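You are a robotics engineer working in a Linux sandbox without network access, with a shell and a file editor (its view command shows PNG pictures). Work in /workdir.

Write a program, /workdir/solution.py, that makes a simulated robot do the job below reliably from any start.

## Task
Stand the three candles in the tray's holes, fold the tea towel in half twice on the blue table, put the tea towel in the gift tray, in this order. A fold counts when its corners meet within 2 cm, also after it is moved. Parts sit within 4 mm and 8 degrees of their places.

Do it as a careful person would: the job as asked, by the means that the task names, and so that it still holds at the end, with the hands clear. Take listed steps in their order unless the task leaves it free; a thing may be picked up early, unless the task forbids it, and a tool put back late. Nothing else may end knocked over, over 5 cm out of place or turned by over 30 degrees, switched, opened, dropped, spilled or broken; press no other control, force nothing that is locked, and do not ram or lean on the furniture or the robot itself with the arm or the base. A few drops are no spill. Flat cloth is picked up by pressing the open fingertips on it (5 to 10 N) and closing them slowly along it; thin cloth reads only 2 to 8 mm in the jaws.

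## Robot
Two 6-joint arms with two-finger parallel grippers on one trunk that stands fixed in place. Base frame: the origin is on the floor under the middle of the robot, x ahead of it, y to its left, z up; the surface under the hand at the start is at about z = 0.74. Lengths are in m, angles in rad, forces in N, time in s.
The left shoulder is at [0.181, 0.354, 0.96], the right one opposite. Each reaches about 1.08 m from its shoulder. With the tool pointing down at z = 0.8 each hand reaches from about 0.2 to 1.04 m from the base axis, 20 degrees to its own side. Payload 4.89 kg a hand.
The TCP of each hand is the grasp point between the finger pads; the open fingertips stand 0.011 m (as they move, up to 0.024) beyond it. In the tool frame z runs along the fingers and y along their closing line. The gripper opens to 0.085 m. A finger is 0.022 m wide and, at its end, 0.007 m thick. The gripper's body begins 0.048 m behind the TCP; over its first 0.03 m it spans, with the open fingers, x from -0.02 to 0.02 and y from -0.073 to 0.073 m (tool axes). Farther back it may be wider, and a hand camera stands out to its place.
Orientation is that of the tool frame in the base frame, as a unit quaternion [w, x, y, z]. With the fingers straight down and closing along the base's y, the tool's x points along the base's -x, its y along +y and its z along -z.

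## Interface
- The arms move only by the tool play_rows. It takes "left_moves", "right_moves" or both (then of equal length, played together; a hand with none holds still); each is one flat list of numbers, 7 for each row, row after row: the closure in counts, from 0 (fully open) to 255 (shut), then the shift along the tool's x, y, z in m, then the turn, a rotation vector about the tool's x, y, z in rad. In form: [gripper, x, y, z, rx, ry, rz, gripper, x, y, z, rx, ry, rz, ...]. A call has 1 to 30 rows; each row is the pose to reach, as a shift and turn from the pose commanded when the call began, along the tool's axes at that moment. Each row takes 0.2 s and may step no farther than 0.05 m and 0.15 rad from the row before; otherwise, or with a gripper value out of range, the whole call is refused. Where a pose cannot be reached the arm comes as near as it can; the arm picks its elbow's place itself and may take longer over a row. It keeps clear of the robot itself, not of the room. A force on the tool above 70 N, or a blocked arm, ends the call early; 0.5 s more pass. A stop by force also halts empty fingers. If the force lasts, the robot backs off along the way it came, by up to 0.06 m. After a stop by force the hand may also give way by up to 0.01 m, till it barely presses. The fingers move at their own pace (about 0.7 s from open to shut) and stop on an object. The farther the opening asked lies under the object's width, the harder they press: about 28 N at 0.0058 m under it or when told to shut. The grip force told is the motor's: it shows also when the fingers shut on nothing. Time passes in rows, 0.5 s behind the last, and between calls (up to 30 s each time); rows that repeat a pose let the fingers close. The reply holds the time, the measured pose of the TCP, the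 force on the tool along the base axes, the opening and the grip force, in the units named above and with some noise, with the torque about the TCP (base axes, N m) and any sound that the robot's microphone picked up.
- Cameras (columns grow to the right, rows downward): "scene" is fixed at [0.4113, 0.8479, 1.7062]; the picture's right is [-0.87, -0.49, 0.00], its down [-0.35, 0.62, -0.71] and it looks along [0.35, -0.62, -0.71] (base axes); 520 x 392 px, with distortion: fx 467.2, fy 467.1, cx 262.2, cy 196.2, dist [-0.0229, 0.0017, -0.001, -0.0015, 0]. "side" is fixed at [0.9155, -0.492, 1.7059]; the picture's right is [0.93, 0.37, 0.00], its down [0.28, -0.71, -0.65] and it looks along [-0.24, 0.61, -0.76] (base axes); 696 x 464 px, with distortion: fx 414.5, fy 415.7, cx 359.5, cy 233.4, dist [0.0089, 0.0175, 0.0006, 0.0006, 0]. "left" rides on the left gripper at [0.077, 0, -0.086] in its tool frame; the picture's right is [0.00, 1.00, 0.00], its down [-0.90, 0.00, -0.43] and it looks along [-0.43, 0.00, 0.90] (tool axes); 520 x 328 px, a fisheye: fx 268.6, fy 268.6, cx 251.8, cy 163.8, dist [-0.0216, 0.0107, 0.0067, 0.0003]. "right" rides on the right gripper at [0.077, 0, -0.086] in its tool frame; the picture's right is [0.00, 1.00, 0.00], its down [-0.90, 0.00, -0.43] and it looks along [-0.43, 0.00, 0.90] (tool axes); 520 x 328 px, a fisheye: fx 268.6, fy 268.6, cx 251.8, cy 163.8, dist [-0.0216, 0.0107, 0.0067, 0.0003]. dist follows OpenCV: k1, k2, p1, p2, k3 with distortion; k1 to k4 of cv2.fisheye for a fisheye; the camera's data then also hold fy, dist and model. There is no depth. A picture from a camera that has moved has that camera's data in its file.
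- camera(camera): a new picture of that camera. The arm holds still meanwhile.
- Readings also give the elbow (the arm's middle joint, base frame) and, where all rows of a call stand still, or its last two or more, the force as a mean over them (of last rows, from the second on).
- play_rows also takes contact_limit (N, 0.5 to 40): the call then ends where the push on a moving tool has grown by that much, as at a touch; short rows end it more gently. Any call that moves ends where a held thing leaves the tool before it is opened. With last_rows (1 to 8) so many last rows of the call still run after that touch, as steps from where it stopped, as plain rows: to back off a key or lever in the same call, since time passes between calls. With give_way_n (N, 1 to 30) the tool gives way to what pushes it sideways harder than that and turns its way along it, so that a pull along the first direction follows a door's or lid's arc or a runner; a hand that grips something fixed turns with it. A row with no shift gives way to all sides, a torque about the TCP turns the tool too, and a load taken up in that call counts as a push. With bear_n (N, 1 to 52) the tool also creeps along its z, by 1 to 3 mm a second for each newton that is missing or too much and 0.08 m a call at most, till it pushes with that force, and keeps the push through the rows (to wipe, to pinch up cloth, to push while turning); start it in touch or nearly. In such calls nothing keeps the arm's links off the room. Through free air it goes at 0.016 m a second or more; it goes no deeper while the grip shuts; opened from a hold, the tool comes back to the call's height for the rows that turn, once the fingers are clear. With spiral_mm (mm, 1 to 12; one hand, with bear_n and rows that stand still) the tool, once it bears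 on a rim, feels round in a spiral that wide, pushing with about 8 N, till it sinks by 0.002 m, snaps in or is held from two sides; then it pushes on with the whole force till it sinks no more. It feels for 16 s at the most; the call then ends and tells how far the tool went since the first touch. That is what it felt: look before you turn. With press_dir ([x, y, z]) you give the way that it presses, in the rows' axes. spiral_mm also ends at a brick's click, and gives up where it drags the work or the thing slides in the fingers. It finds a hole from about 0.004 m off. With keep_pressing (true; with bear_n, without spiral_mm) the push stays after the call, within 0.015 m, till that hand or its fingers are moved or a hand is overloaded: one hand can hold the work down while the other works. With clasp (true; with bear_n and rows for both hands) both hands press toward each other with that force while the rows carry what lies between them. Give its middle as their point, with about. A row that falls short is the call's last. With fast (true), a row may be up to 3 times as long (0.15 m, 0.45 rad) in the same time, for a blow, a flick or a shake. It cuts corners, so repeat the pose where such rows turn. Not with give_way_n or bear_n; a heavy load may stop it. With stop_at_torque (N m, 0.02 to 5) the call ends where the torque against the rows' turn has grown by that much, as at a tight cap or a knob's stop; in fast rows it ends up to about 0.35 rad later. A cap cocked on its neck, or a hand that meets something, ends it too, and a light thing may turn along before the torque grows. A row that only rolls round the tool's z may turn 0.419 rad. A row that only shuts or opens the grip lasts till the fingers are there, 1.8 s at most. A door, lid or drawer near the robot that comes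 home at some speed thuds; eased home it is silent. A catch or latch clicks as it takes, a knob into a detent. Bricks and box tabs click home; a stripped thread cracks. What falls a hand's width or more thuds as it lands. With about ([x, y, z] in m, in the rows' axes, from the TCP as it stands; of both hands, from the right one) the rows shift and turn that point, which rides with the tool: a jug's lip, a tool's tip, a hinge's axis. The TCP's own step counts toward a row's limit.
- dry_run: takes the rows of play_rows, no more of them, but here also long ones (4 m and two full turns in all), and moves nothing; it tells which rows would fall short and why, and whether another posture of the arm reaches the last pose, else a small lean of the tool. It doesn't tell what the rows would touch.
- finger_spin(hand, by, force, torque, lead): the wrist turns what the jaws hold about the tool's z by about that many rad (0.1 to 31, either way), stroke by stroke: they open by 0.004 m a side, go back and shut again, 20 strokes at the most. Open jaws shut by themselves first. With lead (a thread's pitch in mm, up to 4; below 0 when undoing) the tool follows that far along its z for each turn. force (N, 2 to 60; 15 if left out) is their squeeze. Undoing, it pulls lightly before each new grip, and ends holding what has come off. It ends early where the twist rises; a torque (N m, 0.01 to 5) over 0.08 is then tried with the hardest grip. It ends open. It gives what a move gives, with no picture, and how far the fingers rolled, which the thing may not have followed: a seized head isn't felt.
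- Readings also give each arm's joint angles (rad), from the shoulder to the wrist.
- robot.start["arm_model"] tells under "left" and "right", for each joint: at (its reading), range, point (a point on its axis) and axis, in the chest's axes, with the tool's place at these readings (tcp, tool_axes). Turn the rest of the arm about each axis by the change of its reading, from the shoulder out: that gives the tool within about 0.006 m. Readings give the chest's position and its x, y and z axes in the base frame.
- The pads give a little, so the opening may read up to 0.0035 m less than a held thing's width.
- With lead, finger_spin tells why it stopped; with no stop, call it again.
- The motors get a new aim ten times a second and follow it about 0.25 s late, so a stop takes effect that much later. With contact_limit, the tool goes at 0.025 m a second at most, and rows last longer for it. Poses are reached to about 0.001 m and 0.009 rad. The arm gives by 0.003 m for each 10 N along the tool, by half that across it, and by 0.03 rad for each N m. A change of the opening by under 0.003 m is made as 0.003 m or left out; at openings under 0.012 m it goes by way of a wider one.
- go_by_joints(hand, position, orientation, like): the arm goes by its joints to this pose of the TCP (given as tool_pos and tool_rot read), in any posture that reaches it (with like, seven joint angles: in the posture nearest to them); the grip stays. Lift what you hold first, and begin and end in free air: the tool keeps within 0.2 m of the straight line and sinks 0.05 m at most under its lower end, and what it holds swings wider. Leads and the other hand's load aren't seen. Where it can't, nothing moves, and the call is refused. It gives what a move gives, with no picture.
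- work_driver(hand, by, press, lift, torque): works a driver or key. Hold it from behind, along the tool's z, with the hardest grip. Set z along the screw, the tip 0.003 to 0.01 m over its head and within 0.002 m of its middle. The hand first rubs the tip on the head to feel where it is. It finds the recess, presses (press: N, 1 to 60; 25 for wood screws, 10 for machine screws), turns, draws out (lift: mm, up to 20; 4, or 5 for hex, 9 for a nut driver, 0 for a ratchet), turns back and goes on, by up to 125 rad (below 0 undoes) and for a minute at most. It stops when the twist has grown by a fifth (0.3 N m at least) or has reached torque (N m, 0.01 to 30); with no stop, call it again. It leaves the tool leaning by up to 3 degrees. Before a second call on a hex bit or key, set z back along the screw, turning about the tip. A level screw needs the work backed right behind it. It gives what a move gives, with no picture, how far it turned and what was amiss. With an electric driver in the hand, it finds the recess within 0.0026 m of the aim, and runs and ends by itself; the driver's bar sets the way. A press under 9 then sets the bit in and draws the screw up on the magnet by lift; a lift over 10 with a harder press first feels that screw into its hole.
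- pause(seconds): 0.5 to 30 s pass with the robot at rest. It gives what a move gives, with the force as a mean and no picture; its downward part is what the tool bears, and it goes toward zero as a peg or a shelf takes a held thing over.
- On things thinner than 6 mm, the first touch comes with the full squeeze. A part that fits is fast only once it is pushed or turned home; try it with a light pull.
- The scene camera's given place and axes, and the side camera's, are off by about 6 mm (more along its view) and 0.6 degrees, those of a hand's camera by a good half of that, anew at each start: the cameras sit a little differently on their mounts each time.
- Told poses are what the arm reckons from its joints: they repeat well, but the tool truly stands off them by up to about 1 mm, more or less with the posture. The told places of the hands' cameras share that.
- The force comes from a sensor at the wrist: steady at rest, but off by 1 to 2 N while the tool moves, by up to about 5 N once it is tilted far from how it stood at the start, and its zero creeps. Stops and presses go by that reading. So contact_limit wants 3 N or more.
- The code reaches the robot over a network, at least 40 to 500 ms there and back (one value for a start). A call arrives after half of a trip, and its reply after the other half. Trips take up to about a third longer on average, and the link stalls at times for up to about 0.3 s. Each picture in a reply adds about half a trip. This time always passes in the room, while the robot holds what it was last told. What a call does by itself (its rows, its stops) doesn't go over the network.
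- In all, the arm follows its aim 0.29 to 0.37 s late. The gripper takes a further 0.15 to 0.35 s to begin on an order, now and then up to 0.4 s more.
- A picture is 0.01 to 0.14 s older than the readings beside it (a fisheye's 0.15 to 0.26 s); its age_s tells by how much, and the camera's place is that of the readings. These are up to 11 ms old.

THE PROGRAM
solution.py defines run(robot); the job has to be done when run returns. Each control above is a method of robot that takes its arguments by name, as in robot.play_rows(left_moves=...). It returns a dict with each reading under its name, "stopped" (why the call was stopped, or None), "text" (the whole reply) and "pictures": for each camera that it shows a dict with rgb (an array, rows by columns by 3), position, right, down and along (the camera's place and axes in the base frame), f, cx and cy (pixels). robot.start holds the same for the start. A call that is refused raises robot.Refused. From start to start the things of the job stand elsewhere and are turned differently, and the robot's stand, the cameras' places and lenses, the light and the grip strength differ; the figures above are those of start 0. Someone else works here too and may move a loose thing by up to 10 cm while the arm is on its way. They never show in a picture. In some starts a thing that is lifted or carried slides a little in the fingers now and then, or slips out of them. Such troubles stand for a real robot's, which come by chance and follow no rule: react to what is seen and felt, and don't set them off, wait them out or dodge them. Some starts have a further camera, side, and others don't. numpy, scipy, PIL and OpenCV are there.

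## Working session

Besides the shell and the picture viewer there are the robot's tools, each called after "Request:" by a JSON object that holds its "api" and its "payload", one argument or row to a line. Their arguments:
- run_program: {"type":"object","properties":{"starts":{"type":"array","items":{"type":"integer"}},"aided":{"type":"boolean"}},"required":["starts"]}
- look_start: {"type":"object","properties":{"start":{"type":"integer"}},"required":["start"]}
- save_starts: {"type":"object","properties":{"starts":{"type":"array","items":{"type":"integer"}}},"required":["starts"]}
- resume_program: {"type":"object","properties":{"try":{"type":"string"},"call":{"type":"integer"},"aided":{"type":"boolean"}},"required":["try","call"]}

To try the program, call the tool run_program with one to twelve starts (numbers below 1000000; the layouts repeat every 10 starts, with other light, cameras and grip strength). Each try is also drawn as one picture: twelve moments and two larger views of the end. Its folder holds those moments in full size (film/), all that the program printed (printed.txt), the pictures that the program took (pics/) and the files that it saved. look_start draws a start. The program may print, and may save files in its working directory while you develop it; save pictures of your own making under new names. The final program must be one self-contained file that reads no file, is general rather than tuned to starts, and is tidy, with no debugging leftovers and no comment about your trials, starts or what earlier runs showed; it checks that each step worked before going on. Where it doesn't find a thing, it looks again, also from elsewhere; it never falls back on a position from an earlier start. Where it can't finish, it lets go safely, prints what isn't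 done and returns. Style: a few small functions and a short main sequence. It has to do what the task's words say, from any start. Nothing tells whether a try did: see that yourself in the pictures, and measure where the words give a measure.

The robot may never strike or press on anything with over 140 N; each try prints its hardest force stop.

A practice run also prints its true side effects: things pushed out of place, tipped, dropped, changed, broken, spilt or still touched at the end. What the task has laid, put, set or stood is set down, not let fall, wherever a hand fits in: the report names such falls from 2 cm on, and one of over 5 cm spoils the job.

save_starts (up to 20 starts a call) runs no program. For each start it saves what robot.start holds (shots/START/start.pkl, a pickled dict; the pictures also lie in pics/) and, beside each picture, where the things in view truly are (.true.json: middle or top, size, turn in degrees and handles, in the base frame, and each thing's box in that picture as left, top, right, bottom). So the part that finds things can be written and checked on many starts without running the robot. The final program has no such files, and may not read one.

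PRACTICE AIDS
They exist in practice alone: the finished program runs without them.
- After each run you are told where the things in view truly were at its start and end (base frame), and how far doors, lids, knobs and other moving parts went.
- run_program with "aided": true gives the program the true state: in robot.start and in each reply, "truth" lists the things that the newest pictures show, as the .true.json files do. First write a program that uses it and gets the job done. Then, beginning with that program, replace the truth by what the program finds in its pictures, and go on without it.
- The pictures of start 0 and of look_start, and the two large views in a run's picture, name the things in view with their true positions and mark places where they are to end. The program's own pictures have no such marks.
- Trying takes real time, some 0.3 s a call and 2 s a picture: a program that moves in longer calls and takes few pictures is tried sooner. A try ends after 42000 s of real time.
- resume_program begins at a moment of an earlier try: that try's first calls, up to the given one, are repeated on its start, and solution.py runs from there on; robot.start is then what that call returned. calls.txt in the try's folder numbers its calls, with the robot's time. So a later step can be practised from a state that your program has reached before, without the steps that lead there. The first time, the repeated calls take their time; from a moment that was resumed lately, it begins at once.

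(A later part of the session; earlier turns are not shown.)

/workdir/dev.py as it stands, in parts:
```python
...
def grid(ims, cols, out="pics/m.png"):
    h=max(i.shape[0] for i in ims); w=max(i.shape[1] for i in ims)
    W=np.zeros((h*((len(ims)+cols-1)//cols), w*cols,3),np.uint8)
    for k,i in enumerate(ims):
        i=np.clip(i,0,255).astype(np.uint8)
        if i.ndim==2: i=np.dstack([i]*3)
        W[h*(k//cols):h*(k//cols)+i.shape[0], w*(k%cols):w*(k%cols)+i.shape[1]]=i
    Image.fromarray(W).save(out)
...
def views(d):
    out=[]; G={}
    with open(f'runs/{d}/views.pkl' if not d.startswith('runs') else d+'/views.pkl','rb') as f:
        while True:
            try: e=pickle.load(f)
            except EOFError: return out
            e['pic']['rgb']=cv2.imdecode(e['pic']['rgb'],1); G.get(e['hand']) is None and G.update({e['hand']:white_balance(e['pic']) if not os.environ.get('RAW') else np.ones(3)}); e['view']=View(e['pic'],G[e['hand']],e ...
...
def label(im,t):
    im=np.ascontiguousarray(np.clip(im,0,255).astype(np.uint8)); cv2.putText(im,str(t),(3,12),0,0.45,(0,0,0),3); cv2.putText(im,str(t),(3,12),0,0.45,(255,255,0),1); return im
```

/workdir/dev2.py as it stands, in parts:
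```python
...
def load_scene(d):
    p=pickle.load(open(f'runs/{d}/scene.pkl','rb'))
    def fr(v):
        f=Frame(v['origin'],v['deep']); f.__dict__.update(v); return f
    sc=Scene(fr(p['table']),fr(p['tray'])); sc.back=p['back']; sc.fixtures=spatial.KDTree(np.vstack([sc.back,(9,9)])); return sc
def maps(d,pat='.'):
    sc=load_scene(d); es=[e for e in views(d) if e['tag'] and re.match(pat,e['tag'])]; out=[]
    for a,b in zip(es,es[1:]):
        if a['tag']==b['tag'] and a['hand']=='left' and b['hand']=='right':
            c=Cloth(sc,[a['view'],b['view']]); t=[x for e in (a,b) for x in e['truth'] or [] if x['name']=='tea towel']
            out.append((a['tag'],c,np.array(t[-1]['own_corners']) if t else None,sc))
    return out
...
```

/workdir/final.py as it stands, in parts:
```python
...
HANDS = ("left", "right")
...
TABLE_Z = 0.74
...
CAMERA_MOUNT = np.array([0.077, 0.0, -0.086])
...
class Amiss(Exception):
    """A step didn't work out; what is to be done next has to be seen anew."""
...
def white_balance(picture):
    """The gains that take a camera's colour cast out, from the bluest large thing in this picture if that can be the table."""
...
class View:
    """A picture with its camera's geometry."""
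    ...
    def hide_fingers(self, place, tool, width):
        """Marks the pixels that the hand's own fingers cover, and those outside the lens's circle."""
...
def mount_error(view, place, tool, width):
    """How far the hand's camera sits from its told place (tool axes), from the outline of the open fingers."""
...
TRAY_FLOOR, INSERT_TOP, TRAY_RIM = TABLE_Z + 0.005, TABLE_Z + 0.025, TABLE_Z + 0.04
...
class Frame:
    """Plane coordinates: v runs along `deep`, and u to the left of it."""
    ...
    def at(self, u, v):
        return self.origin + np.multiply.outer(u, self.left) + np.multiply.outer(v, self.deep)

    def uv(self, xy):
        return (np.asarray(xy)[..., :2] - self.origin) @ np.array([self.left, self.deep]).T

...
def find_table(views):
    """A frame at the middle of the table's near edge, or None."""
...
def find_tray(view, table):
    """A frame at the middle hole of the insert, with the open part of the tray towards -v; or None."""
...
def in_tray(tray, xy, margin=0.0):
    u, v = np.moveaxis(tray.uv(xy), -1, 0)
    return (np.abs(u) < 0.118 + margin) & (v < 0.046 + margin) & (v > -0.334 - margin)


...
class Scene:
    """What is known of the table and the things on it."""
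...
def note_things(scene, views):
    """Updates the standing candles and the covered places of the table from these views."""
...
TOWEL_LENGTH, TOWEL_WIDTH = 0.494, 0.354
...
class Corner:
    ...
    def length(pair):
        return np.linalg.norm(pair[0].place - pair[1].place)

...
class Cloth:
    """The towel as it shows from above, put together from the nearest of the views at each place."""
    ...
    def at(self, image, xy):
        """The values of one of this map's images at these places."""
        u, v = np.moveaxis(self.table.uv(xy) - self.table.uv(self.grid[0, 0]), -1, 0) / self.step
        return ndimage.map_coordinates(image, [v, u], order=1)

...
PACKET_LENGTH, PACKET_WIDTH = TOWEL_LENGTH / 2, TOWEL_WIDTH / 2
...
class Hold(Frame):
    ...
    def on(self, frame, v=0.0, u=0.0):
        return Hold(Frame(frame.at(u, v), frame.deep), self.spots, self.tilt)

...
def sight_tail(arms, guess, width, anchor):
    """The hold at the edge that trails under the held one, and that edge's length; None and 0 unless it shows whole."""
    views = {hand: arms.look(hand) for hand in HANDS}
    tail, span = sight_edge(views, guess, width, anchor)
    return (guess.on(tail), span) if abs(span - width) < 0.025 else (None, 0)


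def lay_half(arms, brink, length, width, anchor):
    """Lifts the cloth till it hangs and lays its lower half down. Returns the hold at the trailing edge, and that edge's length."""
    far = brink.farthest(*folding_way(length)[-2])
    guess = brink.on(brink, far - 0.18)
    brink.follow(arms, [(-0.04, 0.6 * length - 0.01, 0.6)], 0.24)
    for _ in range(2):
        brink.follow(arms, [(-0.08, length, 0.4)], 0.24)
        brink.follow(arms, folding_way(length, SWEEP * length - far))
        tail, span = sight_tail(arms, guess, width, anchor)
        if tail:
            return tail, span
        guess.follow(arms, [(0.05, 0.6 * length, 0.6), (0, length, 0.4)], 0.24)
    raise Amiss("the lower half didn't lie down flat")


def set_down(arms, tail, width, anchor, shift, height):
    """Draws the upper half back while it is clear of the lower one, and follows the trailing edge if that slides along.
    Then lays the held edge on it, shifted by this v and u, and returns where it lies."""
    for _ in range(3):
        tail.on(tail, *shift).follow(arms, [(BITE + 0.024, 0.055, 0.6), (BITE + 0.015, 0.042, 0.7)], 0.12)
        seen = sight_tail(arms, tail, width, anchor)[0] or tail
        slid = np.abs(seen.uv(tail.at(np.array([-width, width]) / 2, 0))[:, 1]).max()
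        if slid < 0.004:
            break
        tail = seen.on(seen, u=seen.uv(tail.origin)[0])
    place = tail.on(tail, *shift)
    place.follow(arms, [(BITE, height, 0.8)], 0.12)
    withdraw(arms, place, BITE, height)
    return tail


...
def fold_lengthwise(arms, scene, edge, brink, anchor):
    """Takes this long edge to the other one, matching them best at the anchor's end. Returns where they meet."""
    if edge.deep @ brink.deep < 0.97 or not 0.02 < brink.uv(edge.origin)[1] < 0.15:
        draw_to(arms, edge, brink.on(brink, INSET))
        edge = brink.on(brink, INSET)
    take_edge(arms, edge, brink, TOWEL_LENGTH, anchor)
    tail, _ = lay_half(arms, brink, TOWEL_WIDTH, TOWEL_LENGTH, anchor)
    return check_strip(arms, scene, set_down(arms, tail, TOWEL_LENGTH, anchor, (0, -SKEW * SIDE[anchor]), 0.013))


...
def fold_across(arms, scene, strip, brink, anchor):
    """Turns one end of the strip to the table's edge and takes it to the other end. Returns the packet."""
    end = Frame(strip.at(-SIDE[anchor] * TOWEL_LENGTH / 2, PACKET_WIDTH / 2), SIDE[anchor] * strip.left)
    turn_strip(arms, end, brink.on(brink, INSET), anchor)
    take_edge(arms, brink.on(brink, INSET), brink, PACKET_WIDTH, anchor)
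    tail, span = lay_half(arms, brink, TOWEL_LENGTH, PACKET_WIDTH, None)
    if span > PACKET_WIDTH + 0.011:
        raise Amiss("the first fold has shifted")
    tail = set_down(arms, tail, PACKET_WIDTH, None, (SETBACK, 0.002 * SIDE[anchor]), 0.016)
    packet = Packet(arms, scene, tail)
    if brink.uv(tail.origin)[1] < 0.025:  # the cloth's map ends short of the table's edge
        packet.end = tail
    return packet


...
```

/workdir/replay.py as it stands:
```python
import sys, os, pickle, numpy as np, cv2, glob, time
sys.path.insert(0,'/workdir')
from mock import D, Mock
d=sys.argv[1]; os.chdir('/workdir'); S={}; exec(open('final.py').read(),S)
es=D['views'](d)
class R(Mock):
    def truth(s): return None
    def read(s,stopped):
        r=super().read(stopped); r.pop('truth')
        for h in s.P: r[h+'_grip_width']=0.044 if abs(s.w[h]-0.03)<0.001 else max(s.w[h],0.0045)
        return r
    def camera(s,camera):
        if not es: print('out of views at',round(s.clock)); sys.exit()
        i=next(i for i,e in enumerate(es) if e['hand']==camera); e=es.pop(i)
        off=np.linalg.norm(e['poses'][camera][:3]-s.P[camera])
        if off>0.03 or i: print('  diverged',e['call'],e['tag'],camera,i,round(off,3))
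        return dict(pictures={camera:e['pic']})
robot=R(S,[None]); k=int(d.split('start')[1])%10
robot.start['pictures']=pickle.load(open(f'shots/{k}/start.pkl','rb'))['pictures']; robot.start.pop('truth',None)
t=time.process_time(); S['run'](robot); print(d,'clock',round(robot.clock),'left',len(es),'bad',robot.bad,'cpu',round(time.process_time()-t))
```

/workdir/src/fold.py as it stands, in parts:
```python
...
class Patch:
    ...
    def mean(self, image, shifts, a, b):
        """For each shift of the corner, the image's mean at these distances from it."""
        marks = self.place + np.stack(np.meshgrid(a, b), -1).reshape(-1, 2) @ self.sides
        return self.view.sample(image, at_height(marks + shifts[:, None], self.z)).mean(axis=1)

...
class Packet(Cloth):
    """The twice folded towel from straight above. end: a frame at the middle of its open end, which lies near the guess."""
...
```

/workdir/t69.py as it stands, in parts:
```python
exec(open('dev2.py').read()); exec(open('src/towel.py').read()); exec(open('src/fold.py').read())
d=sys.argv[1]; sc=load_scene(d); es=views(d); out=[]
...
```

```bash
cd /workdir; python3 - <<'EOF'
s=open('replay.py').read()
s=s.replace("class R(Mock):","first=[e for e in es if not e['tag']]; es=first[:2]+first[-1:]+[e for e in es if e['tag']]\nS['place_candles']=lambda arms,scene:S['sight_holes'](arms,scene)==[]\nclass R(Mock):")
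s=s.replace("        i=next(i for i,e in enumerate(es) if e['hand']==camera); e=es.pop(i)","        i=next((i for i,e in enumerate(es) if e['hand']==camera),None)\n        if i is None: print('out of views'); sys.exit()\n        e=es.pop(i)")
s=s.replace("off>0.03","off>0.08")
open('replay.py','w').write(s)
EOF
for k in 220 216 213 211 217 210; do echo 048_start$k; done | OMP_NUM_THREADS=1 xargs -P 2 -I{} sh -c 'timeout 200 python3 -u replay.py {} > /tmp/rp_{} 2>&1'; head -n 9 /tmp/rp_* | cut -c1-200
```

```text
==> /tmp/rp_048_start210 <==
Done.
048_start210 clock 220 left 33 bad 0 cpu 8

==> /tmp/rp_048_start211 <==
REACH right [ 0.4  -0.34  0.84  0.78  0.   -0.63] -0.005
REACH right [ 0.42 -0.35  0.85  0.78  0.   -0.9 ] -0.004
  diverged 117 tail left 0 0.193
  diverged 118 tail right 0 0.23
Going back to laying the tea towel out: the layers of the first fold don't match.
  diverged 123 strip left 0 0.242
  diverged 124 strip right 0 0.199
  diverged 133 over left 0 0.308
  diverged 134 over right 0 0.409

==> /tmp/rp_048_start213 <==
Going back to laying the tea towel out: the first fold has shifted.
  diverged 205 tail left 0 0.618
  diverged 206 tail right 0 0.387
  diverged 211 packet left 0 0.518
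  diverged 221 holes right 1 0.404
  diverged 213 packetcorner left 0 0.506
  diverged 231 tray right 0 0.305
  diverged 239 s7 left 2 0.152
  diverged 235 tray right 0 0.307

==> /tmp/rp_048_start216 <==
  diverged 166 s8 left 0 0.337
  diverged 167 s8 right 0 0.301
  diverged 169 over left 0 0.095
  diverged 170 over right 0 0.1
  diverged 183 tail left 0 0.085
  diverged 184 tail right 0 0.086
  diverged 191 tail left 0 0.23
  diverged 192 tail right 0 0.224
Going back to laying the tea towel out: the layers of the first fold don't match.

==> /tmp/rp_048_start217 <==
  diverged 264 s7 left 6 0.559
  diverged 236 packet right 0 0.206
  diverged 238 packetcorner right 0 0.158
Going back to laying the tea towel out: the packet's layers lie apart.
  diverged 274 s8 left 5 0.142
  diverged 246 holes right 0 0.45
Going back to laying the tea towel out: no hand can pinch the tea towel.
out of views

==> /tmp/rp_048_start220 <==
Going back to laying the tea towel out: the first fold has shifted.
  diverged 160 tail left 0 0.614
  diverged 161 tail right 0 0.371
  diverged 166 packet left 0 0.507
  diverged 176 holes right 1 0.416
  diverged 168 packetcorner left 0 0.493
  diverged 186 tray right 0 0.308
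  diverged 190 s4 left 1 0.135
  diverged 188 traycorner right 0 0.387
```

```bash
cd /workdir; python3 - <<'EOF'
s=open('replay.py').read()
s=s.replace("        return dict(pictures={camera:e['pic']})","        S['_shift']=S['axes'](np.r_[e['poses'][camera],0][:6]).T@e['shift']\n        return dict(pictures={camera:e['pic']})")
s=s.replace("class R(Mock):","""S['mount_error']=lambda *a:(S['_shift'],1)
if os.environ.get('RAW'): S['white_balance']=lambda p:np.ones(3)
real=S['sight_edge']; spans=[]
def se(*a):
    r=real(*a); spans.append(round(1000*float(r[1]))); return r
S['sight_edge']=se
rc=S['corner_spread']
def cs(*a):
    r=rc(*a); spans.append('apart %.0f'%(1000*r)); return r
S['corner_spread']=cs
import atexit; atexit.register(lambda:print('SPANS',spans))
class R(Mock):""")
open('replay.py','w').write(s)
EOF
for k in 220 216 213 217 227; do echo 048_start$k; done | OMP_NUM_THREADS=1 xargs -P 2 -I{} sh -c 'timeout 200 python3 -u replay.py {} > /tmp/rp_{} 2>&1;  RAW=1 timeout 200 python3 -u replay.py {} > /tmp/rp_{}r 2>&1'; for k in 220 216 213 217 227; do echo == $k; grep -hE "SPANS|Going|Done|done" /tmp/rp_048_start$k | cut -c1-160; echo raw;  grep -hE "SPANS|Going|Done|done" /tmp/rp_048_start${k}r | cut -c1-160; grep -oE "span [0-9.]+|APART [0-9]+" runs/048_start$k/log.txt | head -10 | tr '\n' ' '; echo; done
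```

```text
== 220
Done.
SPANS [494, 490, 491, 181, 187, 188, 'apart 11', 'apart 5']
raw
Done.
SPANS [494, 490, 491, 181, 187, 187, 'apart 11', 'apart 5']
span 0.494 span 0.490 span 0.491 span 0.181 span 0.187 span 0.187 APART 11 APART 5 
== 216
Going back to laying the tea towel out: the layers of the first fold don't match.
SPANS [495, 493, 493]
raw
Done.
SPANS [495, 0, 493, 495, 186, 186, 187, 'apart 8', 'apart 11']
span 0.495 span 0.000 span 0.493 span 0.495 span 0.186 span 0.186 span 0.187 APART 8 APART 11 
== 213
Done.
SPANS [494, 491, 492, 184, 185, 184, 'apart 6', 'apart 11']
raw
Done.
SPANS [494, 491, 492, 184, 185, 184, 'apart 6', 'apart 11']
span 0.494 span 0.491 span 0.492 span 0.184 span 0.185 span 0.184 APART 6 APART 11 
== 217
Done.
SPANS [493, 491, 493, 180, 181, 184, 'apart 7', 'apart 7']
raw
Done.
SPANS [493, 492, 492, 179, 181, 183, 'apart 8', 'apart 7']
span 0.493 span 0.492 span 0.492 span 0.180 span 0.181 span 0.183 APART 8 APART 7 
== 227
Done.
SPANS [495, 488, 488, 184, 185, 186, 'apart 9', 'apart 11']
raw
Done.
SPANS [495, 488, 488, 185, 185, 186, 'apart 9', 'apart 11']
span 0.495 span 0.488 span 0.488 span 0.184 span 0.185 span 0.186 APART 9 APART 11 
```

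```bash
cd /workdir; python3 - <<'EOF'
import glob,re
for f in sorted(glob.glob('runs/0[34]*/log.txt')):
    L=open(f).read().split('\n'); cur=None
    for l in L:
        m=re.search(r'== (over|tail) .*span (0\.1\d+|0\.2\d+):.*pairs \[(.*)\]',l)
        if m:
            if m[1]=='over': cur=[f.split('/')[1],'over',m[2]]
            elif cur: cur+=['tail',m[2],'lowpair',m[3].split(',')[:2]] if len(cur)==3 else []
        m=re.search(r'== (packet|tray): .*pairs \[(.*)\]',l)
        if m and cur: cur+=[m[1],m[2].split(',')[-1]]
        if cur and ('AMISS' in l or 'PACKED' in l or 'END' in l): print(*cur[:11], l.split('] ')[1][:40]); cur=None
EOF
grep -E "== (over|tail|packet|tray)" runs/048_start220/log.txt | cut -c1-200 | head -12
```

```text
036_start162 over 0.179 AMISS fold_across:1625
036_start165 over 0.182 packet  11 tray  20 END None
036_start166 over 0.179 packet  11 tray  14 END None
036_start167 over 0.176 packet  15 tray  19 END None
036_start169 over 0.184 packet  13 tray  23 END None
036_start170 over 0.181 packet  29 AMISS see_packet:1614 < fold_across:1628
039_start180 over 0.184 tail 0.183 lowpair ['5', ' 14'] packet  19 tray  12 AMISS 
039_start181 over 0.177 tail 0.179 lowpair ['3', ' 27'] packet  42 tray  94 AMISS 
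039_start182 over 0.177 tail 0.181 lowpair ['12', ' 35'] packet  47 tray  26 AMISS 
039_start183 over 0.183 tail 0.184 lowpair ['4', ' 20'] packet  30 AMISS put_in_tray:1694
039_start184 over 0.186 tail 0.177 lowpair ['2', ' 11'] packet  18 tray  12 AMISS 
039_start184 over 0.185 tail 0.186 lowpair ['5', ' 5'] packet  11 tray  34 AMISS 
039_start185 over 0.181 tail 0.184 lowpair ['4', ' 24'] packet  39 AMISS see_packet:1649 < fold_across:1663
039_start185 over 0.180 tail 0.184 lowpair ['3', ' 15'] packet  14 tray  13 AMISS 
039_start186 over 0.183 tail 0.185 lowpair ['2', ' 7'] packet  15 tray  8 AMISS 
039_start186 over 0.182 tail 0.181 lowpair ['7', ' 14'] packet  22 tray  24 AMISS 
039_start187 over 0.185 tail 0.185 lowpair ['1', ' 4'] packet  12 tray  10 AMISS 
039_start187 over 0.182 tail 0.185 lowpair ['3', ' 7'] packet  22 tray  13 AMISS 
039_start188 over 0.182 tail 0.184 lowpair ['14', ' 20'] packet  33 tray  21 AMISS 
039_start189 over 0.180 tail 0.182 lowpair ['1', ' 14'] packet  20 tray  14 AMISS 
039_start189 over 0.181 tail 0.182 lowpair ['9', ' 21'] packet  30 tray  11 AMISS 
039_start191 over 0.181 tail 0.179 lowpair ['4', ' 24'] packet  22 tray  105 AMISS 
039_start201 over 0.184 tail 0.185 lowpair ['10', ' 12'] packet  18 tray  14 AMISS 
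048_start210 over 0.184 tail 0.185 lowpair ['1', ' 8'] packet  13 tray  16 PACKED 9
048_start210 over 0.184 tail 0.185 lowpair ['4', ' 10'] packet  14 tray  13 PACKED 13
048_start211 over 0.182 tail 0.174 lowpair ['13', ' 18'] packet  19 tray  394 AMISS __init__:1650 < smooth_out:1717 < 
048_start212 over 0.186 tail 0.184 lowpair ['3', ' 7'] packet  11 tray  99 AMISS smooth_out:1724 < put_in_tray:1743
048_start213 over 0.184 tail 0.185 lowpair ['6', ' 7'] packet  12 tray  12 PACKED 11
048_start215 over 0.176 tail 0.184 lowpair ['2', ' 16'] packet  15 tray  124 AMISS smooth_out:1724 < put_in_tray:1743
048_start215 over 0.179 tail 0.186 lowpair ['2', ' 19'] packet  10 tray  10 PACKED 7
048_start216 over 0.186 tail 0.186 lowpair ['5', ' 5'] packet  10 tray  11 PACKED 11
048_start217 over 0.180 tail 0.181 lowpair ['5', ' 7'] packet  8 tray  15 PACKED 8
048_start219 over 0.186 tail 0.187 lowpair ['7', ' 8'] packet  23 tray  35 PACKED 38
048_start219 over 0.182 tail 0.188 lowpair ['7', ' 8'] AMISS fold_across:1699 < fold_and_pack:1
048_start220 over 0.181 tail 0.187 lowpair ['6', ' 10'] packet  17 tray  11 PACKED 11
048_start227 over 0.184 tail 0.185 lowpair ['5', ' 8'] packet  8 tray  12 PACKED 11
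#113 [2347s clk 256.0] == over [([5, -1], 0.78), ([-5, -3], 0.81)] span 0.494: [[249, 3, 0], [-241, 4, 0], [-249, 270, 2], [232, 286, 4]] open 0.87 top 0.759 pairs [266, 283, 481, 490, 550, 565]
#127 [2803s clk 285.9] == tail [([7, 4], 0.9), ([-3, 3], 1.01)] span 0.490: [[251, 57, 68], [-235, 51, 70], [-245, 1, 3], [242, -2, 0]] open 0.52 top 0.815 pairs [84, 91, 485, 486, 487, 503]
#130 [2846s clk 288.0] == tail [([3, -1], 0.99), ([0, 1], 1.09)] span 0.491: [[254, 23, 53], [-228, 10, 53], [-245, 0, 3], [242, -2, 0]] open 0.5 top 0.802 pairs [54, 60, 473, 482, 487, 502]
#144 [3128s clk 317.3] == over [([9, 0], 0.9), ([4, -4], 0.96)] span 0.181: [[98, 487, 0], [85, 4, 1], [78, -10, 1], [105, 476, 0]] open 0.51 top 0.753 pairs [13, 15, 472, 483, 486, 497]
#158 [3610s clk 347.1] == tail [([-19, -28], 0.91), ([-36, 19], 0.91)] span 0.187: [[91, -6, 0], [65, 82, 76], [57, 80, 83], [90, -2, 4]] open 0.29 top 0.824 pairs [6, 10, 113, 118, 119, 124]
#161 [3672s clk 349.3] == tail [([1, -9], 1.06), ([0, -2], 1.18)] span 0.187: [[88, -7, 0], [79, 33, 63], [72, 28, 68], [86, -2, 4]] open 0.27 top 0.809 pairs [6, 10, 69, 72, 75, 78]
#166 [3792s clk 359.0] == packet: [[91, -6, 0], [85, 9, 5], [81, -2, 5], [90, -3, 3]] open 0.27 top 0.758 pairs [5, 9, 11, 12, 13, 17]
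#168 [3799s clk 361.0] == packetcorner APART 11 [[91, -1], [93, 1], [88, 10]]: [[94, 1, 0], [87, 15, 5], [84, 5, 5], [93, 4, 3]] open 0.27 top 0.758 pairs [5, 9, 11, 12, 13, 17]
#186 [4381s clk 408.7] == tray: [[-93, 5, 11], [-87, 5, 6], [-84, 0, 7], [-93, 4, 7]] open 0.26 top 0.768 pairs [4, 6, 6, 8, 10, 11]
#188 [4388s clk 410.8] == traycorner APART 5 [[-87, 2], [-88, 3], [-89, 6]]: [[-87, 4, 11], [-81, 4, 6], [-78, -1, 7], [-87, 3, 7]] open 0.26 top 0.768 pairs [4, 6, 6, 8, 10, 11]
```

```bash
cd /workdir; python3 - <<'EOF'
def edit(p, pairs):
    s=open(p).read()
    for a,b in pairs:
        assert s.count(a)==1,(p,s.count(a),a); s=s.replace(a,b)
    open(p,'w').write(s)
edit('src/fold.py',[
('''the held one, and that edge's length; None and 0 unless it shows whole."""''','''the held one; None unless it shows whole."""'''),
('''    return (guess.on(tail), span) if abs(span - width) < 0.025 else (None, 0)''','''    return guess.on(tail) if abs(span - width) < 0.025 else None'''),
(''' Returns the hold at the trailing edge, and that edge's length."""''',''' Returns the hold at the trailing edge."""'''),
('''        tail, span = sight_tail(arms, guess, width, anchor)
        if tail:
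            return tail, span
''','''        if tail := sight_tail(arms, guess, width, anchor):
            return tail
'''),
('sight_tail(arms, tail, width, anchor)[0] or tail','sight_tail(arms, tail, width, anchor) or tail'),
('    tail, _ = lay_half(','    tail = lay_half('),
('''    tail, span = lay_half(arms, brink, TOWEL_LENGTH, PACKET_WIDTH, None)
    if span > PACKET_WIDTH + 0.011:
        raise Amiss("the first fold has shifted")
''','''    tail = lay_half(arms, brink, TOWEL_LENGTH, PACKET_WIDTH, None)
'''),
])
EOF
python3 tidy.py; cp final.py solution.py; for k in 220 213; do echo 048_start$k; done | OMP_NUM_THREADS=1 xargs -P 2 -I{} sh -c 'timeout 200 python3 -u replay.py {} 2>&1 | tail -n 4'; grep -nE "open\(|pickle|truth|# dev|print\(" solution.py; cp -r src src_050; cp solution.py old/solution_050.py; md5sum solution.py
```

```text
Done.
048_start220 clock 213 left 14 bad 0 cpu 7
SPANS [494, 490, 491, 181, 187, 188, 'apart 11', 'apart 5']
Done.
048_start213 clock 297 left 10 bad 0 cpu 12
SPANS [494, 491, 492, 184, 185, 184, 'apart 6', 'apart 11']
1760:            print(f"Going back to laying the tea towel out: {trouble}.")
1781:    print(f"Not done: {undone}." if undone else "Done.")
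0deb90eca3182e634d2c1fdb6fb44169  solution.py
```

Request:
{"api": "run_program", "payload": {
  "starts": [230,231,232,233,234,235,236,237,238,239],
  "aided": false
}}

```text
start 230: the program ran to its end; ended at 463 s after 203 calls; force stops 0; side effects: none; picture: runs/050_start230/film.png
truly, at the start (base frame, m): amber candle middle [0.885, 0.536, 0.775], turned 33.0 degrees; amber candle middle [0.749, 0.362, 0.775], turned -16.0 degrees; amber candle middle [0.906, 0.397, 0.775], turned 48.0 degrees; tea towel middle [0.901, 0.202, 0.765], its own corners [[1.019, 0.278, 0.741], [0.942, 0.158, 0.741], [0.789, 0.153, 0.741], [0.863, 0.262, 0.792]], 23% lying open; blue table top [0.98, 0.12, 0.74], turned -90.0 degrees; gift tray top [0.825, -0.215, 0.745], turned -90.0 degrees; gift tray middle [0.865, -0.215, 0.76], turned -90.0 degrees
truly, at the end (base frame, m): amber candle middle [1.01, -0.14, 0.78], turned -8.0 degrees; amber candle middle [1.009, -0.288, 0.78], turned -66.0 degrees; amber candle middle [1.009, -0.215, 0.78], turned 3.0 degrees; tea towel middle [0.823, -0.208, 0.749], its own corners [[0.94, -0.132, 0.75], [0.911, -0.161, 0.746], [0.948, -0.13, 0.746], [0.944, -0.13, 0.748]], 26% lying open; blue table top [0.98, 0.12, 0.74], turned -90.0 degrees; gift tray top [0.825, -0.215, 0.745], turned -90.0 degrees
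Done.

start 231: the program ran to its end; ended at 1417 s after 489 calls; force stops 0; side effects: none; picture: runs/050_start231/film.png
truly, at the start (base frame, m): amber candle middle [0.776, -0.135, 0.775], turned -27.0 degrees; amber candle middle [0.883, -0.255, 0.775], turned -168.0 degrees; amber candle middle [0.828, -0.33, 0.775], turned 164.0 degrees; tea towel middle [0.634, -0.41, 0.765], its own corners [[0.774, -0.461, 0.741], [0.638, -0.466, 0.741], [0.543, -0.347, 0.746], [0.672, -0.269, 0.741]], 25% lying open; blue table top [0.707, -0.608, 0.74], turned -135.0 degrees; gift tray top [0.361, -0.735, 0.745], turned -135.0 degrees; gift tray middle [0.389, -0.764, 0.76], turned -135.0 degrees
truly, at the end (base frame, m): amber candle middle [0.44, -0.92, 0.78], turned -102.0 degrees; amber candle middle [0.542, -0.813, 0.78], turned 142.0 degrees; amber candle middle [0.492, -0.867, 0.78], turned 112.0 degrees; tea towel middle [0.812, -0.193, 0.753], its own corners [[0.768, -0.115, 0.752], [0.751, -0.335, 0.744], [0.643, -0.3, 0.741], [0.972, -0.018, 0.745]], 38% lying open; blue table top [0.707, -0.608, 0.74], turned -135.0 degrees; gift tray top [0.361, -0.736, 0.745], turned -135.0 degrees
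Going back to laying the tea towel out: a flap of the packet stays turned over.
Going back to laying the tea towel out: the edge that was to be taken doesn't show whole.
Going back to laying the tea towel out: a move was refused: row 1 steps farther than a row can; nothing moved.
Not done: the tea towel isn't folded twice and in the tray.

start 232: the program ran to its end; ended at 457 s after 211 calls; force stops 0; side effects: none; picture: runs/050_start232/film.png
truly, at the start (base frame, m): amber candle middle [0.776, 0.403, 0.775], turned -129.0 degrees; amber candle middle [0.91, 0.201, 0.775], turned -69.0 degrees; amber candle middle [0.666, 0.258, 0.775], turned 165.0 degrees; tea towel middle [0.846, 0.015, 0.764], its own corners [[0.977, 0.08, 0.741], [0.869, -0.035, 0.741], [0.717, -0.025, 0.741], [0.857, 0.107, 0.764]], 23% lying open; blue table top [0.93, -0.03, 0.74], turned -90.0 degrees; gift tray top [0.775, -0.365, 0.745], turned -90.0 degrees; gift tray middle [0.815, -0.365, 0.76], turned -90.0 degrees
truly, at the end (base frame, m): amber candle middle [0.959, -0.375, 0.78], turned 173.0 degrees; amber candle middle [0.96, -0.448, 0.78], turned -119.0 degrees; amber candle middle [0.963, -0.302, 0.78], turned 125.0 degrees; tea towel middle [0.775, -0.367, 0.749], its own corners [[0.897, -0.285, 0.749], [0.897, -0.289, 0.748], [0.893, -0.289, 0.746], [0.893, -0.287, 0.751]], 25% lying open; blue table top [0.93, -0.03, 0.74], turned -90.0 degrees; gift tray top [0.777, -0.372, 0.745], turned -91.0 degrees
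Done.

start 233: the program ran to its end; ended at 1128 s after 494 calls; force stops 0; side effects: none; picture: runs/050_start233/film.png
truly, at the start (base frame, m): amber candle middle [0.85, 0.51, 0.775], turned -94.0 degrees; amber candle middle [0.977, 0.351, 0.775], turned 175.0 degrees; amber candle middle [0.702, 0.506, 0.775], turned 164.0 degrees; tea towel middle [0.73, 0.155, 0.764], its own corners [[0.851, 0.257, 0.741], [0.782, 0.121, 0.741], [0.623, 0.076, 0.741], [0.681, 0.262, 0.751]], 27% lying open; blue table top [0.93, 0.07, 0.74], turned -90.0 degrees; gift tray top [0.775, -0.265, 0.745], turned -90.0 degrees; gift tray middle [0.815, -0.265, 0.76], turned -90.0 degrees
truly, at the end (base frame, m): amber candle middle [0.96, -0.191, 0.78], turned -142.0 degrees; amber candle middle [0.961, -0.264, 0.78], turned 133.0 degrees; amber candle middle [0.96, -0.338, 0.78], turned 105.0 degrees; tea towel middle [0.776, -0.259, 0.749], its own corners [[0.897, -0.186, 0.746], [0.893, -0.181, 0.757], [0.898, -0.179, 0.757], [0.898, -0.187, 0.755]], 26% lying open; blue table top [0.93, 0.07, 0.74], turned -90.0 degrees; gift tray top [0.775, -0.265, 0.745], turned -90.0 degrees
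Going back to laying the tea towel out: the lower half didn't lie down flat.
Going back to laying the tea towel out: the corners show 38 mm apart.
Done.

start 234: the program ran to its end; ended at 396 s after 192 calls; force stops 0; side effects: none; picture: runs/050_start234/film.png
truly, at the start (base frame, m): amber candle middle [0.827, 0.371, 0.775], turned -161.0 degrees; amber candle middle [0.921, 0.363, 0.775], turned -11.0 degrees; amber candle middle [0.768, 0.184, 0.775], turned -103.0 degrees; tea towel middle [0.946, 0.028, 0.765], its own corners [[1.045, 0.14, 0.741], [0.991, 0.003, 0.741], [0.846, -0.046, 0.741], [0.916, 0.082, 0.798]], 22% lying open; blue table top [1.03, -0.03, 0.74], turned -90.0 degrees; gift tray top [0.875, -0.365, 0.745], turned -90.0 degrees
truly, at the end (base frame, m): amber candle middle [1.064, -0.37, 0.78], turned 153.0 degrees; amber candle middle [1.067, -0.296, 0.78], turned -38.0 degrees; amber candle middle [1.066, -0.443, 0.78], turned -139.0 degrees; tea towel middle [0.881, -0.359, 0.749], its own corners [[1.005, -0.278, 0.749], [1.004, -0.281, 0.747], [1.002, -0.278, 0.746], [0.995, -0.285, 0.753]], 26% lying open; blue table top [1.03, -0.03, 0.74], turned -90.0 degrees; gift tray top [0.881, -0.369, 0.745], turned -90.0 degrees
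Done.

start 235: the program ran to its end; ended at 985 s after 374 calls; force stops 0; side effects: none; picture: runs/050_start235/film.png
truly, at the start (base frame, m): amber candle middle [0.794, 0.244, 0.775], turned 112.0 degrees; amber candle middle [0.681, 0.401, 0.775], turned 148.0 degrees; amber candle middle [0.9, 0.286, 0.775], turned -167.0 degrees; tea towel middle [0.816, 0.042, 0.763], its own corners [[0.943, 0.12, 0.741], [0.861, -0.001, 0.741], [0.704, -0.03, 0.741], [0.783, 0.123, 0.758]], 23% lying open; blue table top [0.93, -0.03, 0.74], turned -90.0 degrees; gift tray top [0.775, -0.365, 0.745], turned -90.0 degrees; gift tray middle [0.815, -0.365, 0.76], turned -90.0 degrees
truly, at the end (base frame, m): amber candle middle [0.959, -0.365, 0.78], turned 67.0 degrees; amber candle middle [0.959, -0.439, 0.78], turned 82.0 degrees; amber candle middle [0.961, -0.29, 0.78], turned 148.0 degrees; tea towel middle [0.773, -0.369, 0.749], its own corners [[0.898, -0.449, 0.751], [0.888, -0.436, 0.766], [0.882, -0.447, 0.771], [0.895, -0.45, 0.749]], 26% lying open; blue table top [0.93, -0.03, 0.74], turned -90.0 degrees; gift tray top [0.775, -0.365, 0.745], turned -90.0 degrees
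Done.

start 236: the program ran to its end; ended at 752 s after 289 calls; force stops 0; side effects: none; picture: runs/050_start236/film.png
truly, at the start (base frame, m): amber candle middle [0.86, 0.249, 0.775], turned -47.0 degrees; amber candle middle [0.982, 0.296, 0.775], turned 72.0 degrees; amber candle middle [0.778, 0.225, 0.775], turned -70.0 degrees; tea towel middle [0.774, -0.097, 0.763], its own corners [[0.892, -0.006, 0.741], [0.829, -0.137, 0.741], [0.655, -0.161, 0.741], [0.755, -0.02, 0.774]], 24% lying open; blue table top [0.93, -0.13, 0.74], turned -90.0 degrees; gift tray top [0.775, -0.465, 0.745], turned -90.0 degrees; gift tray middle [0.815, -0.465, 0.76], turned -90.0 degrees
truly, at the end (base frame, m): amber candle middle [0.957, -0.464, 0.78], turned -98.0 degrees; amber candle middle [0.959, -0.39, 0.78], turned 21.0 degrees; amber candle middle [0.959, -0.537, 0.78], turned -119.0 degrees; tea towel middle [0.775, -0.467, 0.75], its own corners [[0.893, -0.554, 0.746], [0.888, -0.55, 0.758], [0.893, -0.548, 0.753], [0.893, -0.552, 0.751]], 25% lying open; blue table top [0.93, -0.13, 0.74], turned -90.0 degrees; gift tray top [0.775, -0.465, 0.745], turned -90.0 degrees
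Done.

start 237: the program ran to its end; ended at 388 s after 182 calls; force stops 0; side effects: none; picture: runs/050_start237/film.png
truly, at the start (base frame, m): amber candle middle [0.839, 0.218, 0.775], turned 136.0 degrees; amber candle middle [0.713, 0.262, 0.775], turned 138.0 degrees; amber candle middle [0.827, 0.316, 0.775], turned -84.0 degrees; tea towel middle [0.836, 0.011, 0.764], its own corners [[0.957, 0.085, 0.741], [0.861, -0.041, 0.741], [0.731, -0.012, 0.741], [0.823, 0.062, 0.79]], 23% lying open; blue table top [0.98, -0.08, 0.74], turned -90.0 degrees; gift tray top [0.825, -0.415, 0.745], turned -90.0 degrees; gift tray middle [0.865, -0.415, 0.76], turned -90.0 degrees
truly, at the end (base frame, m): amber candle middle [1.01, -0.412, 0.78], turned 98.0 degrees; amber candle middle [1.011, -0.488, 0.78], turned 93.0 degrees; amber candle middle [1.011, -0.339, 0.78], turned -130.0 degrees; tea towel middle [0.823, -0.422, 0.749], its own corners [[0.946, -0.501, 0.746], [0.934, -0.506, 0.749], [0.944, -0.502, 0.747], [0.946, -0.497, 0.748]], 26% lying open; blue table top [0.98, -0.08, 0.74], turned -90.0 degrees; gift tray top [0.826, -0.414, 0.745], turned -90.0 degrees
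Done.

start 238: the program ran to its end; ended at 438 s after 187 calls; force stops 0; side effects: none; picture: runs/050_start238/film.png
truly, at the start (base frame, m): amber candle middle [0.829, 0.578, 0.775], turned 94.0 degrees; amber candle middle [0.913, 0.55, 0.775], turned 41.0 degrees; amber candle middle [0.778, 0.49, 0.775], turned 105.0 degrees; tea towel middle [0.855, 0.067, 0.762], its own corners [[0.979, 0.164, 0.741], [0.894, 0.039, 0.741], [0.728, 0.017, 0.741], [0.807, 0.142, 0.768]], 23% lying open; blue table top [0.98, 0.07, 0.74], turned -90.0 degrees; gift tray top [0.825, -0.265, 0.745], turned -90.0 degrees
truly, at the end (base frame, m): amber candle middle [1.006, -0.264, 0.78], turned 30.0 degrees; amber candle middle [1.008, -0.19, 0.78], turned -16.0 degrees; amber candle middle [1.006, -0.339, 0.78], turned 41.0 degrees; tea towel middle [0.824, -0.257, 0.749], its own corners [[0.947, -0.18, 0.749], [0.944, -0.18, 0.746], [0.949, -0.183, 0.747], [0.948, -0.182, 0.748]], 26% lying open; blue table top [0.98, 0.07, 0.74], turned -90.0 degrees; gift tray top [0.824, -0.265, 0.745], turned -90.0 degrees
Done.

start 239: the program ran to its end; ended at 1034 s after 449 calls; force stops 0; side effects: none; picture: runs/050_start239/film.png
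truly, at the start (base frame, m): amber candle middle [0.64, 0.277, 0.775], turned 176.0 degrees; amber candle middle [1.047, 0.446, 0.775], turned -91.0 degrees; amber candle middle [0.898, 0.38, 0.775], turned 147.0 degrees; tea towel middle [0.75, 0.089, 0.763], its own corners [[0.891, 0.159, 0.741], [0.775, 0.043, 0.741], [0.642, 0.102, 0.741], [0.65, 0.223, 0.741]], 27% lying open; blue table top [0.93, 0.07, 0.74], turned -90.0 degrees; gift tray top [0.775, -0.265, 0.745], turned -90.0 degrees
truly, at the end (base frame, m): amber candle middle [0.957, -0.337, 0.78], turned 127.0 degrees; amber candle middle [0.959, -0.189, 0.78], turned -136.0 degrees; amber candle middle [0.96, -0.263, 0.78], turned 95.0 degrees; tea towel middle [0.773, -0.258, 0.75], its own corners [[0.895, -0.176, 0.748], [0.898, -0.204, 0.758], [0.89, -0.18, 0.758], [0.894, -0.176, 0.746]], 26% lying open; blue table top [0.93, 0.07, 0.74], turned -90.0 degrees; gift tray top [0.775, -0.264, 0.745], turned -90.0 degrees
Going back to laying the tea towel out: the corners show 38 mm apart.
Done.
```

```bash
cd /workdir; python3 - <<'EOF'
import numpy as np
from scipy.spatial.distance import pdist
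T={230:[[0.94,-0.132,0.75],[0.911,-0.161,0.746],[0.948,-0.13,0.746],[0.944,-0.13,0.748]],
232:[[0.897,-0.285,0.749],[0.897,-0.289,0.748],[0.893,-0.289,0.746],[0.893,-0.287,0.751]],
233:[[0.897,-0.186,0.746],[0.893,-0.181,0.757],[0.898,-0.179,0.757],[0.898,-0.187,0.755]],
234:[[1.005,-0.278,0.749],[1.004,-0.281,0.747],[1.002,-0.278,0.746],[0.995,-0.285,0.753]],
235:[[0.898,-0.449,0.751],[0.888,-0.436,0.766],[0.882,-0.447,0.771],[0.895,-0.45,0.749]],
236:[[0.893,-0.554,0.746],[0.888,-0.55,0.758],[0.893,-0.548,0.753],[0.893,-0.552,0.751]],
237:[[0.946,-0.501,0.746],[0.934,-0.506,0.749],[0.944,-0.502,0.747],[0.946,-0.497,0.748]],
238:[[0.947,-0.18,0.749],[0.944,-0.18,0.746],[0.949,-0.183,0.747],[0.948,-0.182,0.748]],
239:[[0.895,-0.176,0.748],[0.898,-0.204,0.758],[0.89,-0.18,0.758],[0.894,-0.176,0.746]]}
for k,c in T.items(): c=np.array(c); print(k,'3D %.0f  2D %.0f'%(1000*pdist(c).max(),1000*pdist(c[:,:2]).max()))
EOF
ls runs/050_start230; ls runs/050_start230/pics | tail -12; tail -n 22 runs/050_start230/calls.txt | cut -c1-170; cat runs/050_start230/pics/$(ls runs/050_start230/pics | grep json | tail -1)
```

```text
230 3D 48  2D 48
232 3D 6  2D 6
233 3D 13  2D 8
234 3D 13  2D 12
235 3D 26  2D 16
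236 3D 14  2D 6
237 3D 15  2D 15
238 3D 6  2D 6
239 3D 31  2D 28
calls.txt
film
film.png
pics
printed.txt
solution.py
214_left.json
214_left.png
216_left.json
216_left.png
224_right.json
224_right.png
235_right.json
235_right.png
240_right.json
240_right.png
242_right.json
242_right.png
182 408.8 s play_rows
183 412.2 s play_rows
184 413.3 s play_rows
185 418.2 s play_rows
186 418.5 s camera
187 422.2 s play_rows
188 424.3 s play_rows
189 428.1 s play_rows
190 431.4 s play_rows
191 438.3 s play_rows
192 439.9 s play_rows
193 442.2 s play_rows
194 444.2 s play_rows
195 447.7 s play_rows
196 448.0 s camera
197 451.0 s play_rows
198 453.7 s play_rows
199 455.8 s play_rows
200 456.1 s camera
201 458.1 s play_rows
202 458.3 s camera
203 462.4 s play_rows
{"position": [0.8579, -0.1305, 0.9522], "right": [0.0043, 1.0, 0.0013], "down": [0.7496, -0.0041, 0.6618], "along": [0.6618, -0.0019, -0.7496], "f": 268.6, "cx": 251.8, "cy": 163.8, "fy": 268.6, "dist": [-0.0216, 0.0107, 0.0067, 0.0003], "model": "fisheye", "age_s": 0.232}
```

```bash
cd /workdir; cat > t72.py <<'EOF'
exec(open('dev.py').read())
ims=[]
for k in range(230,240):
    if k==231: continue
    f=sorted(glob.glob(f'runs/050_start{k}/pics/*.png'))[-1]
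    ims.append(label(cv2.resize(np.array(Image.open(f).convert('RGB'))[10:210,110:410],None,fx=1.7,fy=1.7,interpolation=cv2.INTER_CUBIC),f'{k} {os.path.basename(f)}'))
grid(ims,3)
EOF
python3 t72.py
```

```text
(no output)
```

View /workdir/pics/m.png

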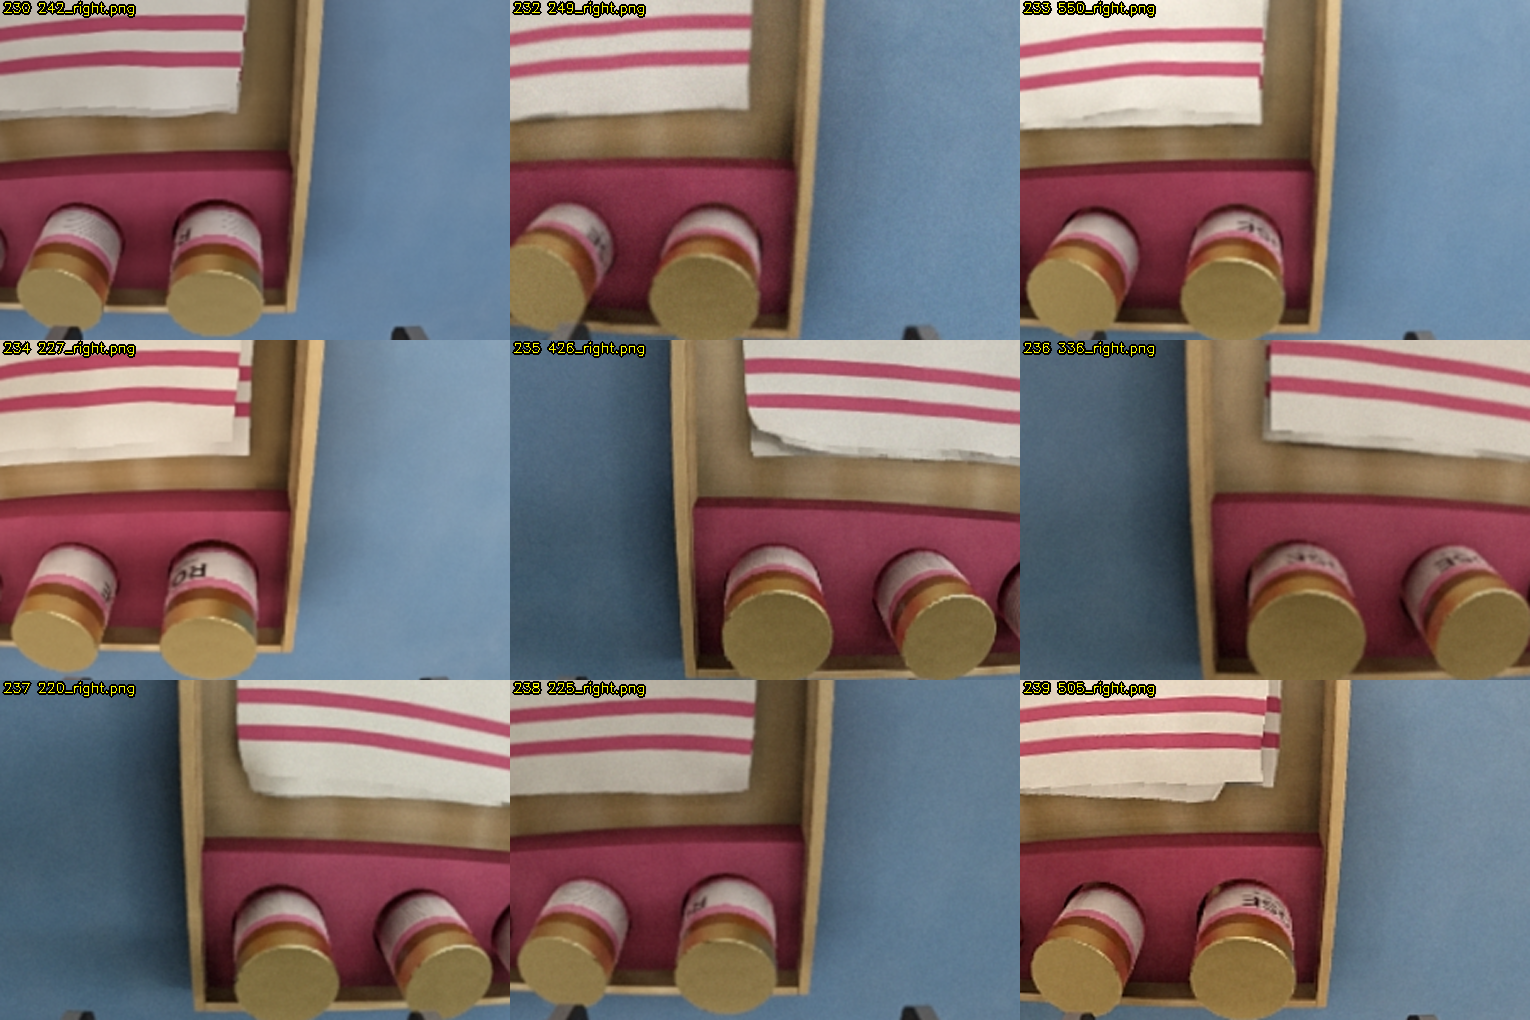

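```bash
cd /workdir; cat > t73.py <<'EOF'
exec(open('dev2.py').read()); exec(open('src/towel.py').read()); exec(open('src/fold.py').read())
A3=np.array([[0,1,0],[-.9028,0,-.43],[-.43,0,.9028]])
def load(d):
    out=[]; G={}; M={}
    for f in sorted(glob.glob(f'runs/{d}/pics/*.json')):
        n,hand=os.path.basename(f)[:-5].split('_')
        if hand not in HANDS or int(n)==0: continue
        p=json.load(open(f)); p['rgb']=np.array(Image.open(f[:-4]+'png').convert('RGB'))
        tool=np.array([p['right'],p['down'],p['along']]).T@A3; place=np.array(p['position'])-tool@CAMERA_MOUNT
        if hand not in G:
            G[hand]=white_balance(p); e,c=mount_error(View(p,G[hand]),place,tool,0.085); M[hand]=e*(c>0.5)
        v=View(p,G[hand],tool@M[hand]); v.hide_fingers(place,tool,0.085); v.n,v.hand=int(n),hand; out.append(v)
    return out
class A:
    tag=''
    def log(self,*a): pass
def report(*a): pass
def look_down(arms,scene,place,distance): return arms.views.pop(0)
cases=[]
def add(name,sc,far,near,tc):
    c=Cloth(sc,[far])
    if not 0.2<c.share<0.31: return
    m=c.points.mean(axis=0); tray=in_tray(sc.tray,m)
    guess=Frame(sc.tray.at(0,-0.06),-sc.tray.deep) if tray else Frame(m-0.125*sc.table.deep,sc.table.deep)
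    arms=A(); arms.views=[far]
    try: p=Packet(arms,sc,guess)
    except Amiss: return
    side=np.sign(p.end.uv(near.position)[0])
    cases.append(dict(name=name+(' tray' if tray else ' table'),sc=dict(table=vars(sc.table),tray=vars(sc.tray),back=sc.back),far=vars(far),near=vars(near),guess=vars(guess),side=side,floor=TRAY_FLOOR if tray else TABLE_Z,tc=tc))
for d in sys.argv[2:]:
    if d.startswith('050'):
        vs=load(d); table=find_table(vs[:2]); sc=Scene(table,[t for v in vs[:2] if (t:=find_tray(v,table))][-1]); note_things(sc,vs[:2])
        sc.back=sc.clutter[table.uv(sc.clutter)[:,1]>table.depth-0.15]; sc.fixtures=spatial.KDTree(np.vstack([sc.back,(9,9)]))
        for a,b in zip(vs,vs[1:]):
            if a.hand=='right' and a.position[2]<1.05 and np.linalg.norm(a.position[:2]-sc.tray.origin)<0.2 and abs(sc.tray.uv(a.position)[0])<0.04 and (t:=find_tray(a,table)): sc.tray=t
            if b.n-a.n==2 and 1.04<a.position[2]<1.12 and 0.9<b.position[2]<0.99 and np.linalg.norm(a.position[:2]-b.position[:2])<0.25: add(f'{d[-3:]}#{b.n}',sc,a,b,None)
    else:
        sc=load_scene(d); es=views(d)
        for a,b in zip(es,es[1:]):
            if b['tag']==a['tag']+'corner':
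                t=[x for x in b['truth'] or [] if x['name']=='tea towel']; add(f"{d[-3:]}#{b['call']}",sc,a['view'],b['view'],np.array(t[0]['own_corners']) if t else None)
pickle.dump(cases,open(sys.argv[1],'wb')); print([c['name'] for c in cases])
EOF
export OMP_NUM_THREADS=1; timeout 200 python3 t73.py /tmp/c50.pkl $(ls runs | grep ^050) & timeout 200 python3 t73.py /tmp/c48.pkl $(ls runs | grep ^048); wait; grep -n -i -B3 -A2 "refus" runs/050_start231/calls.txt | head -20
```

```text
['210#178 table', '210#202 tray', '210#334 table', '210#354 tray', '211#161 table', '212#160 table', '213#213 table', '213#237 tray', '215#167 table', '215#315 table', '215#339 tray', '216#230 table', '216#250 tray', '217#238 table', '217#262 tray', '219#172 table', '219#192 tray', '220#168 table', '220#188 tray', '227#217 table', '227#237 tray']
['230#216 table', '230#242 tray', '231#256 table', '232#228 table', '232#249 tray', '233#357 table', '233#390 tray', '233#530 table', '234#227 tray', '235#401 table', '235#426 tray', '236#316 table', '236#336 tray', '237#198 table', '238#200 table', '238#225 tray', '239#194 table', '239#225 tray', '239#476 table', '239#505 tray']
```

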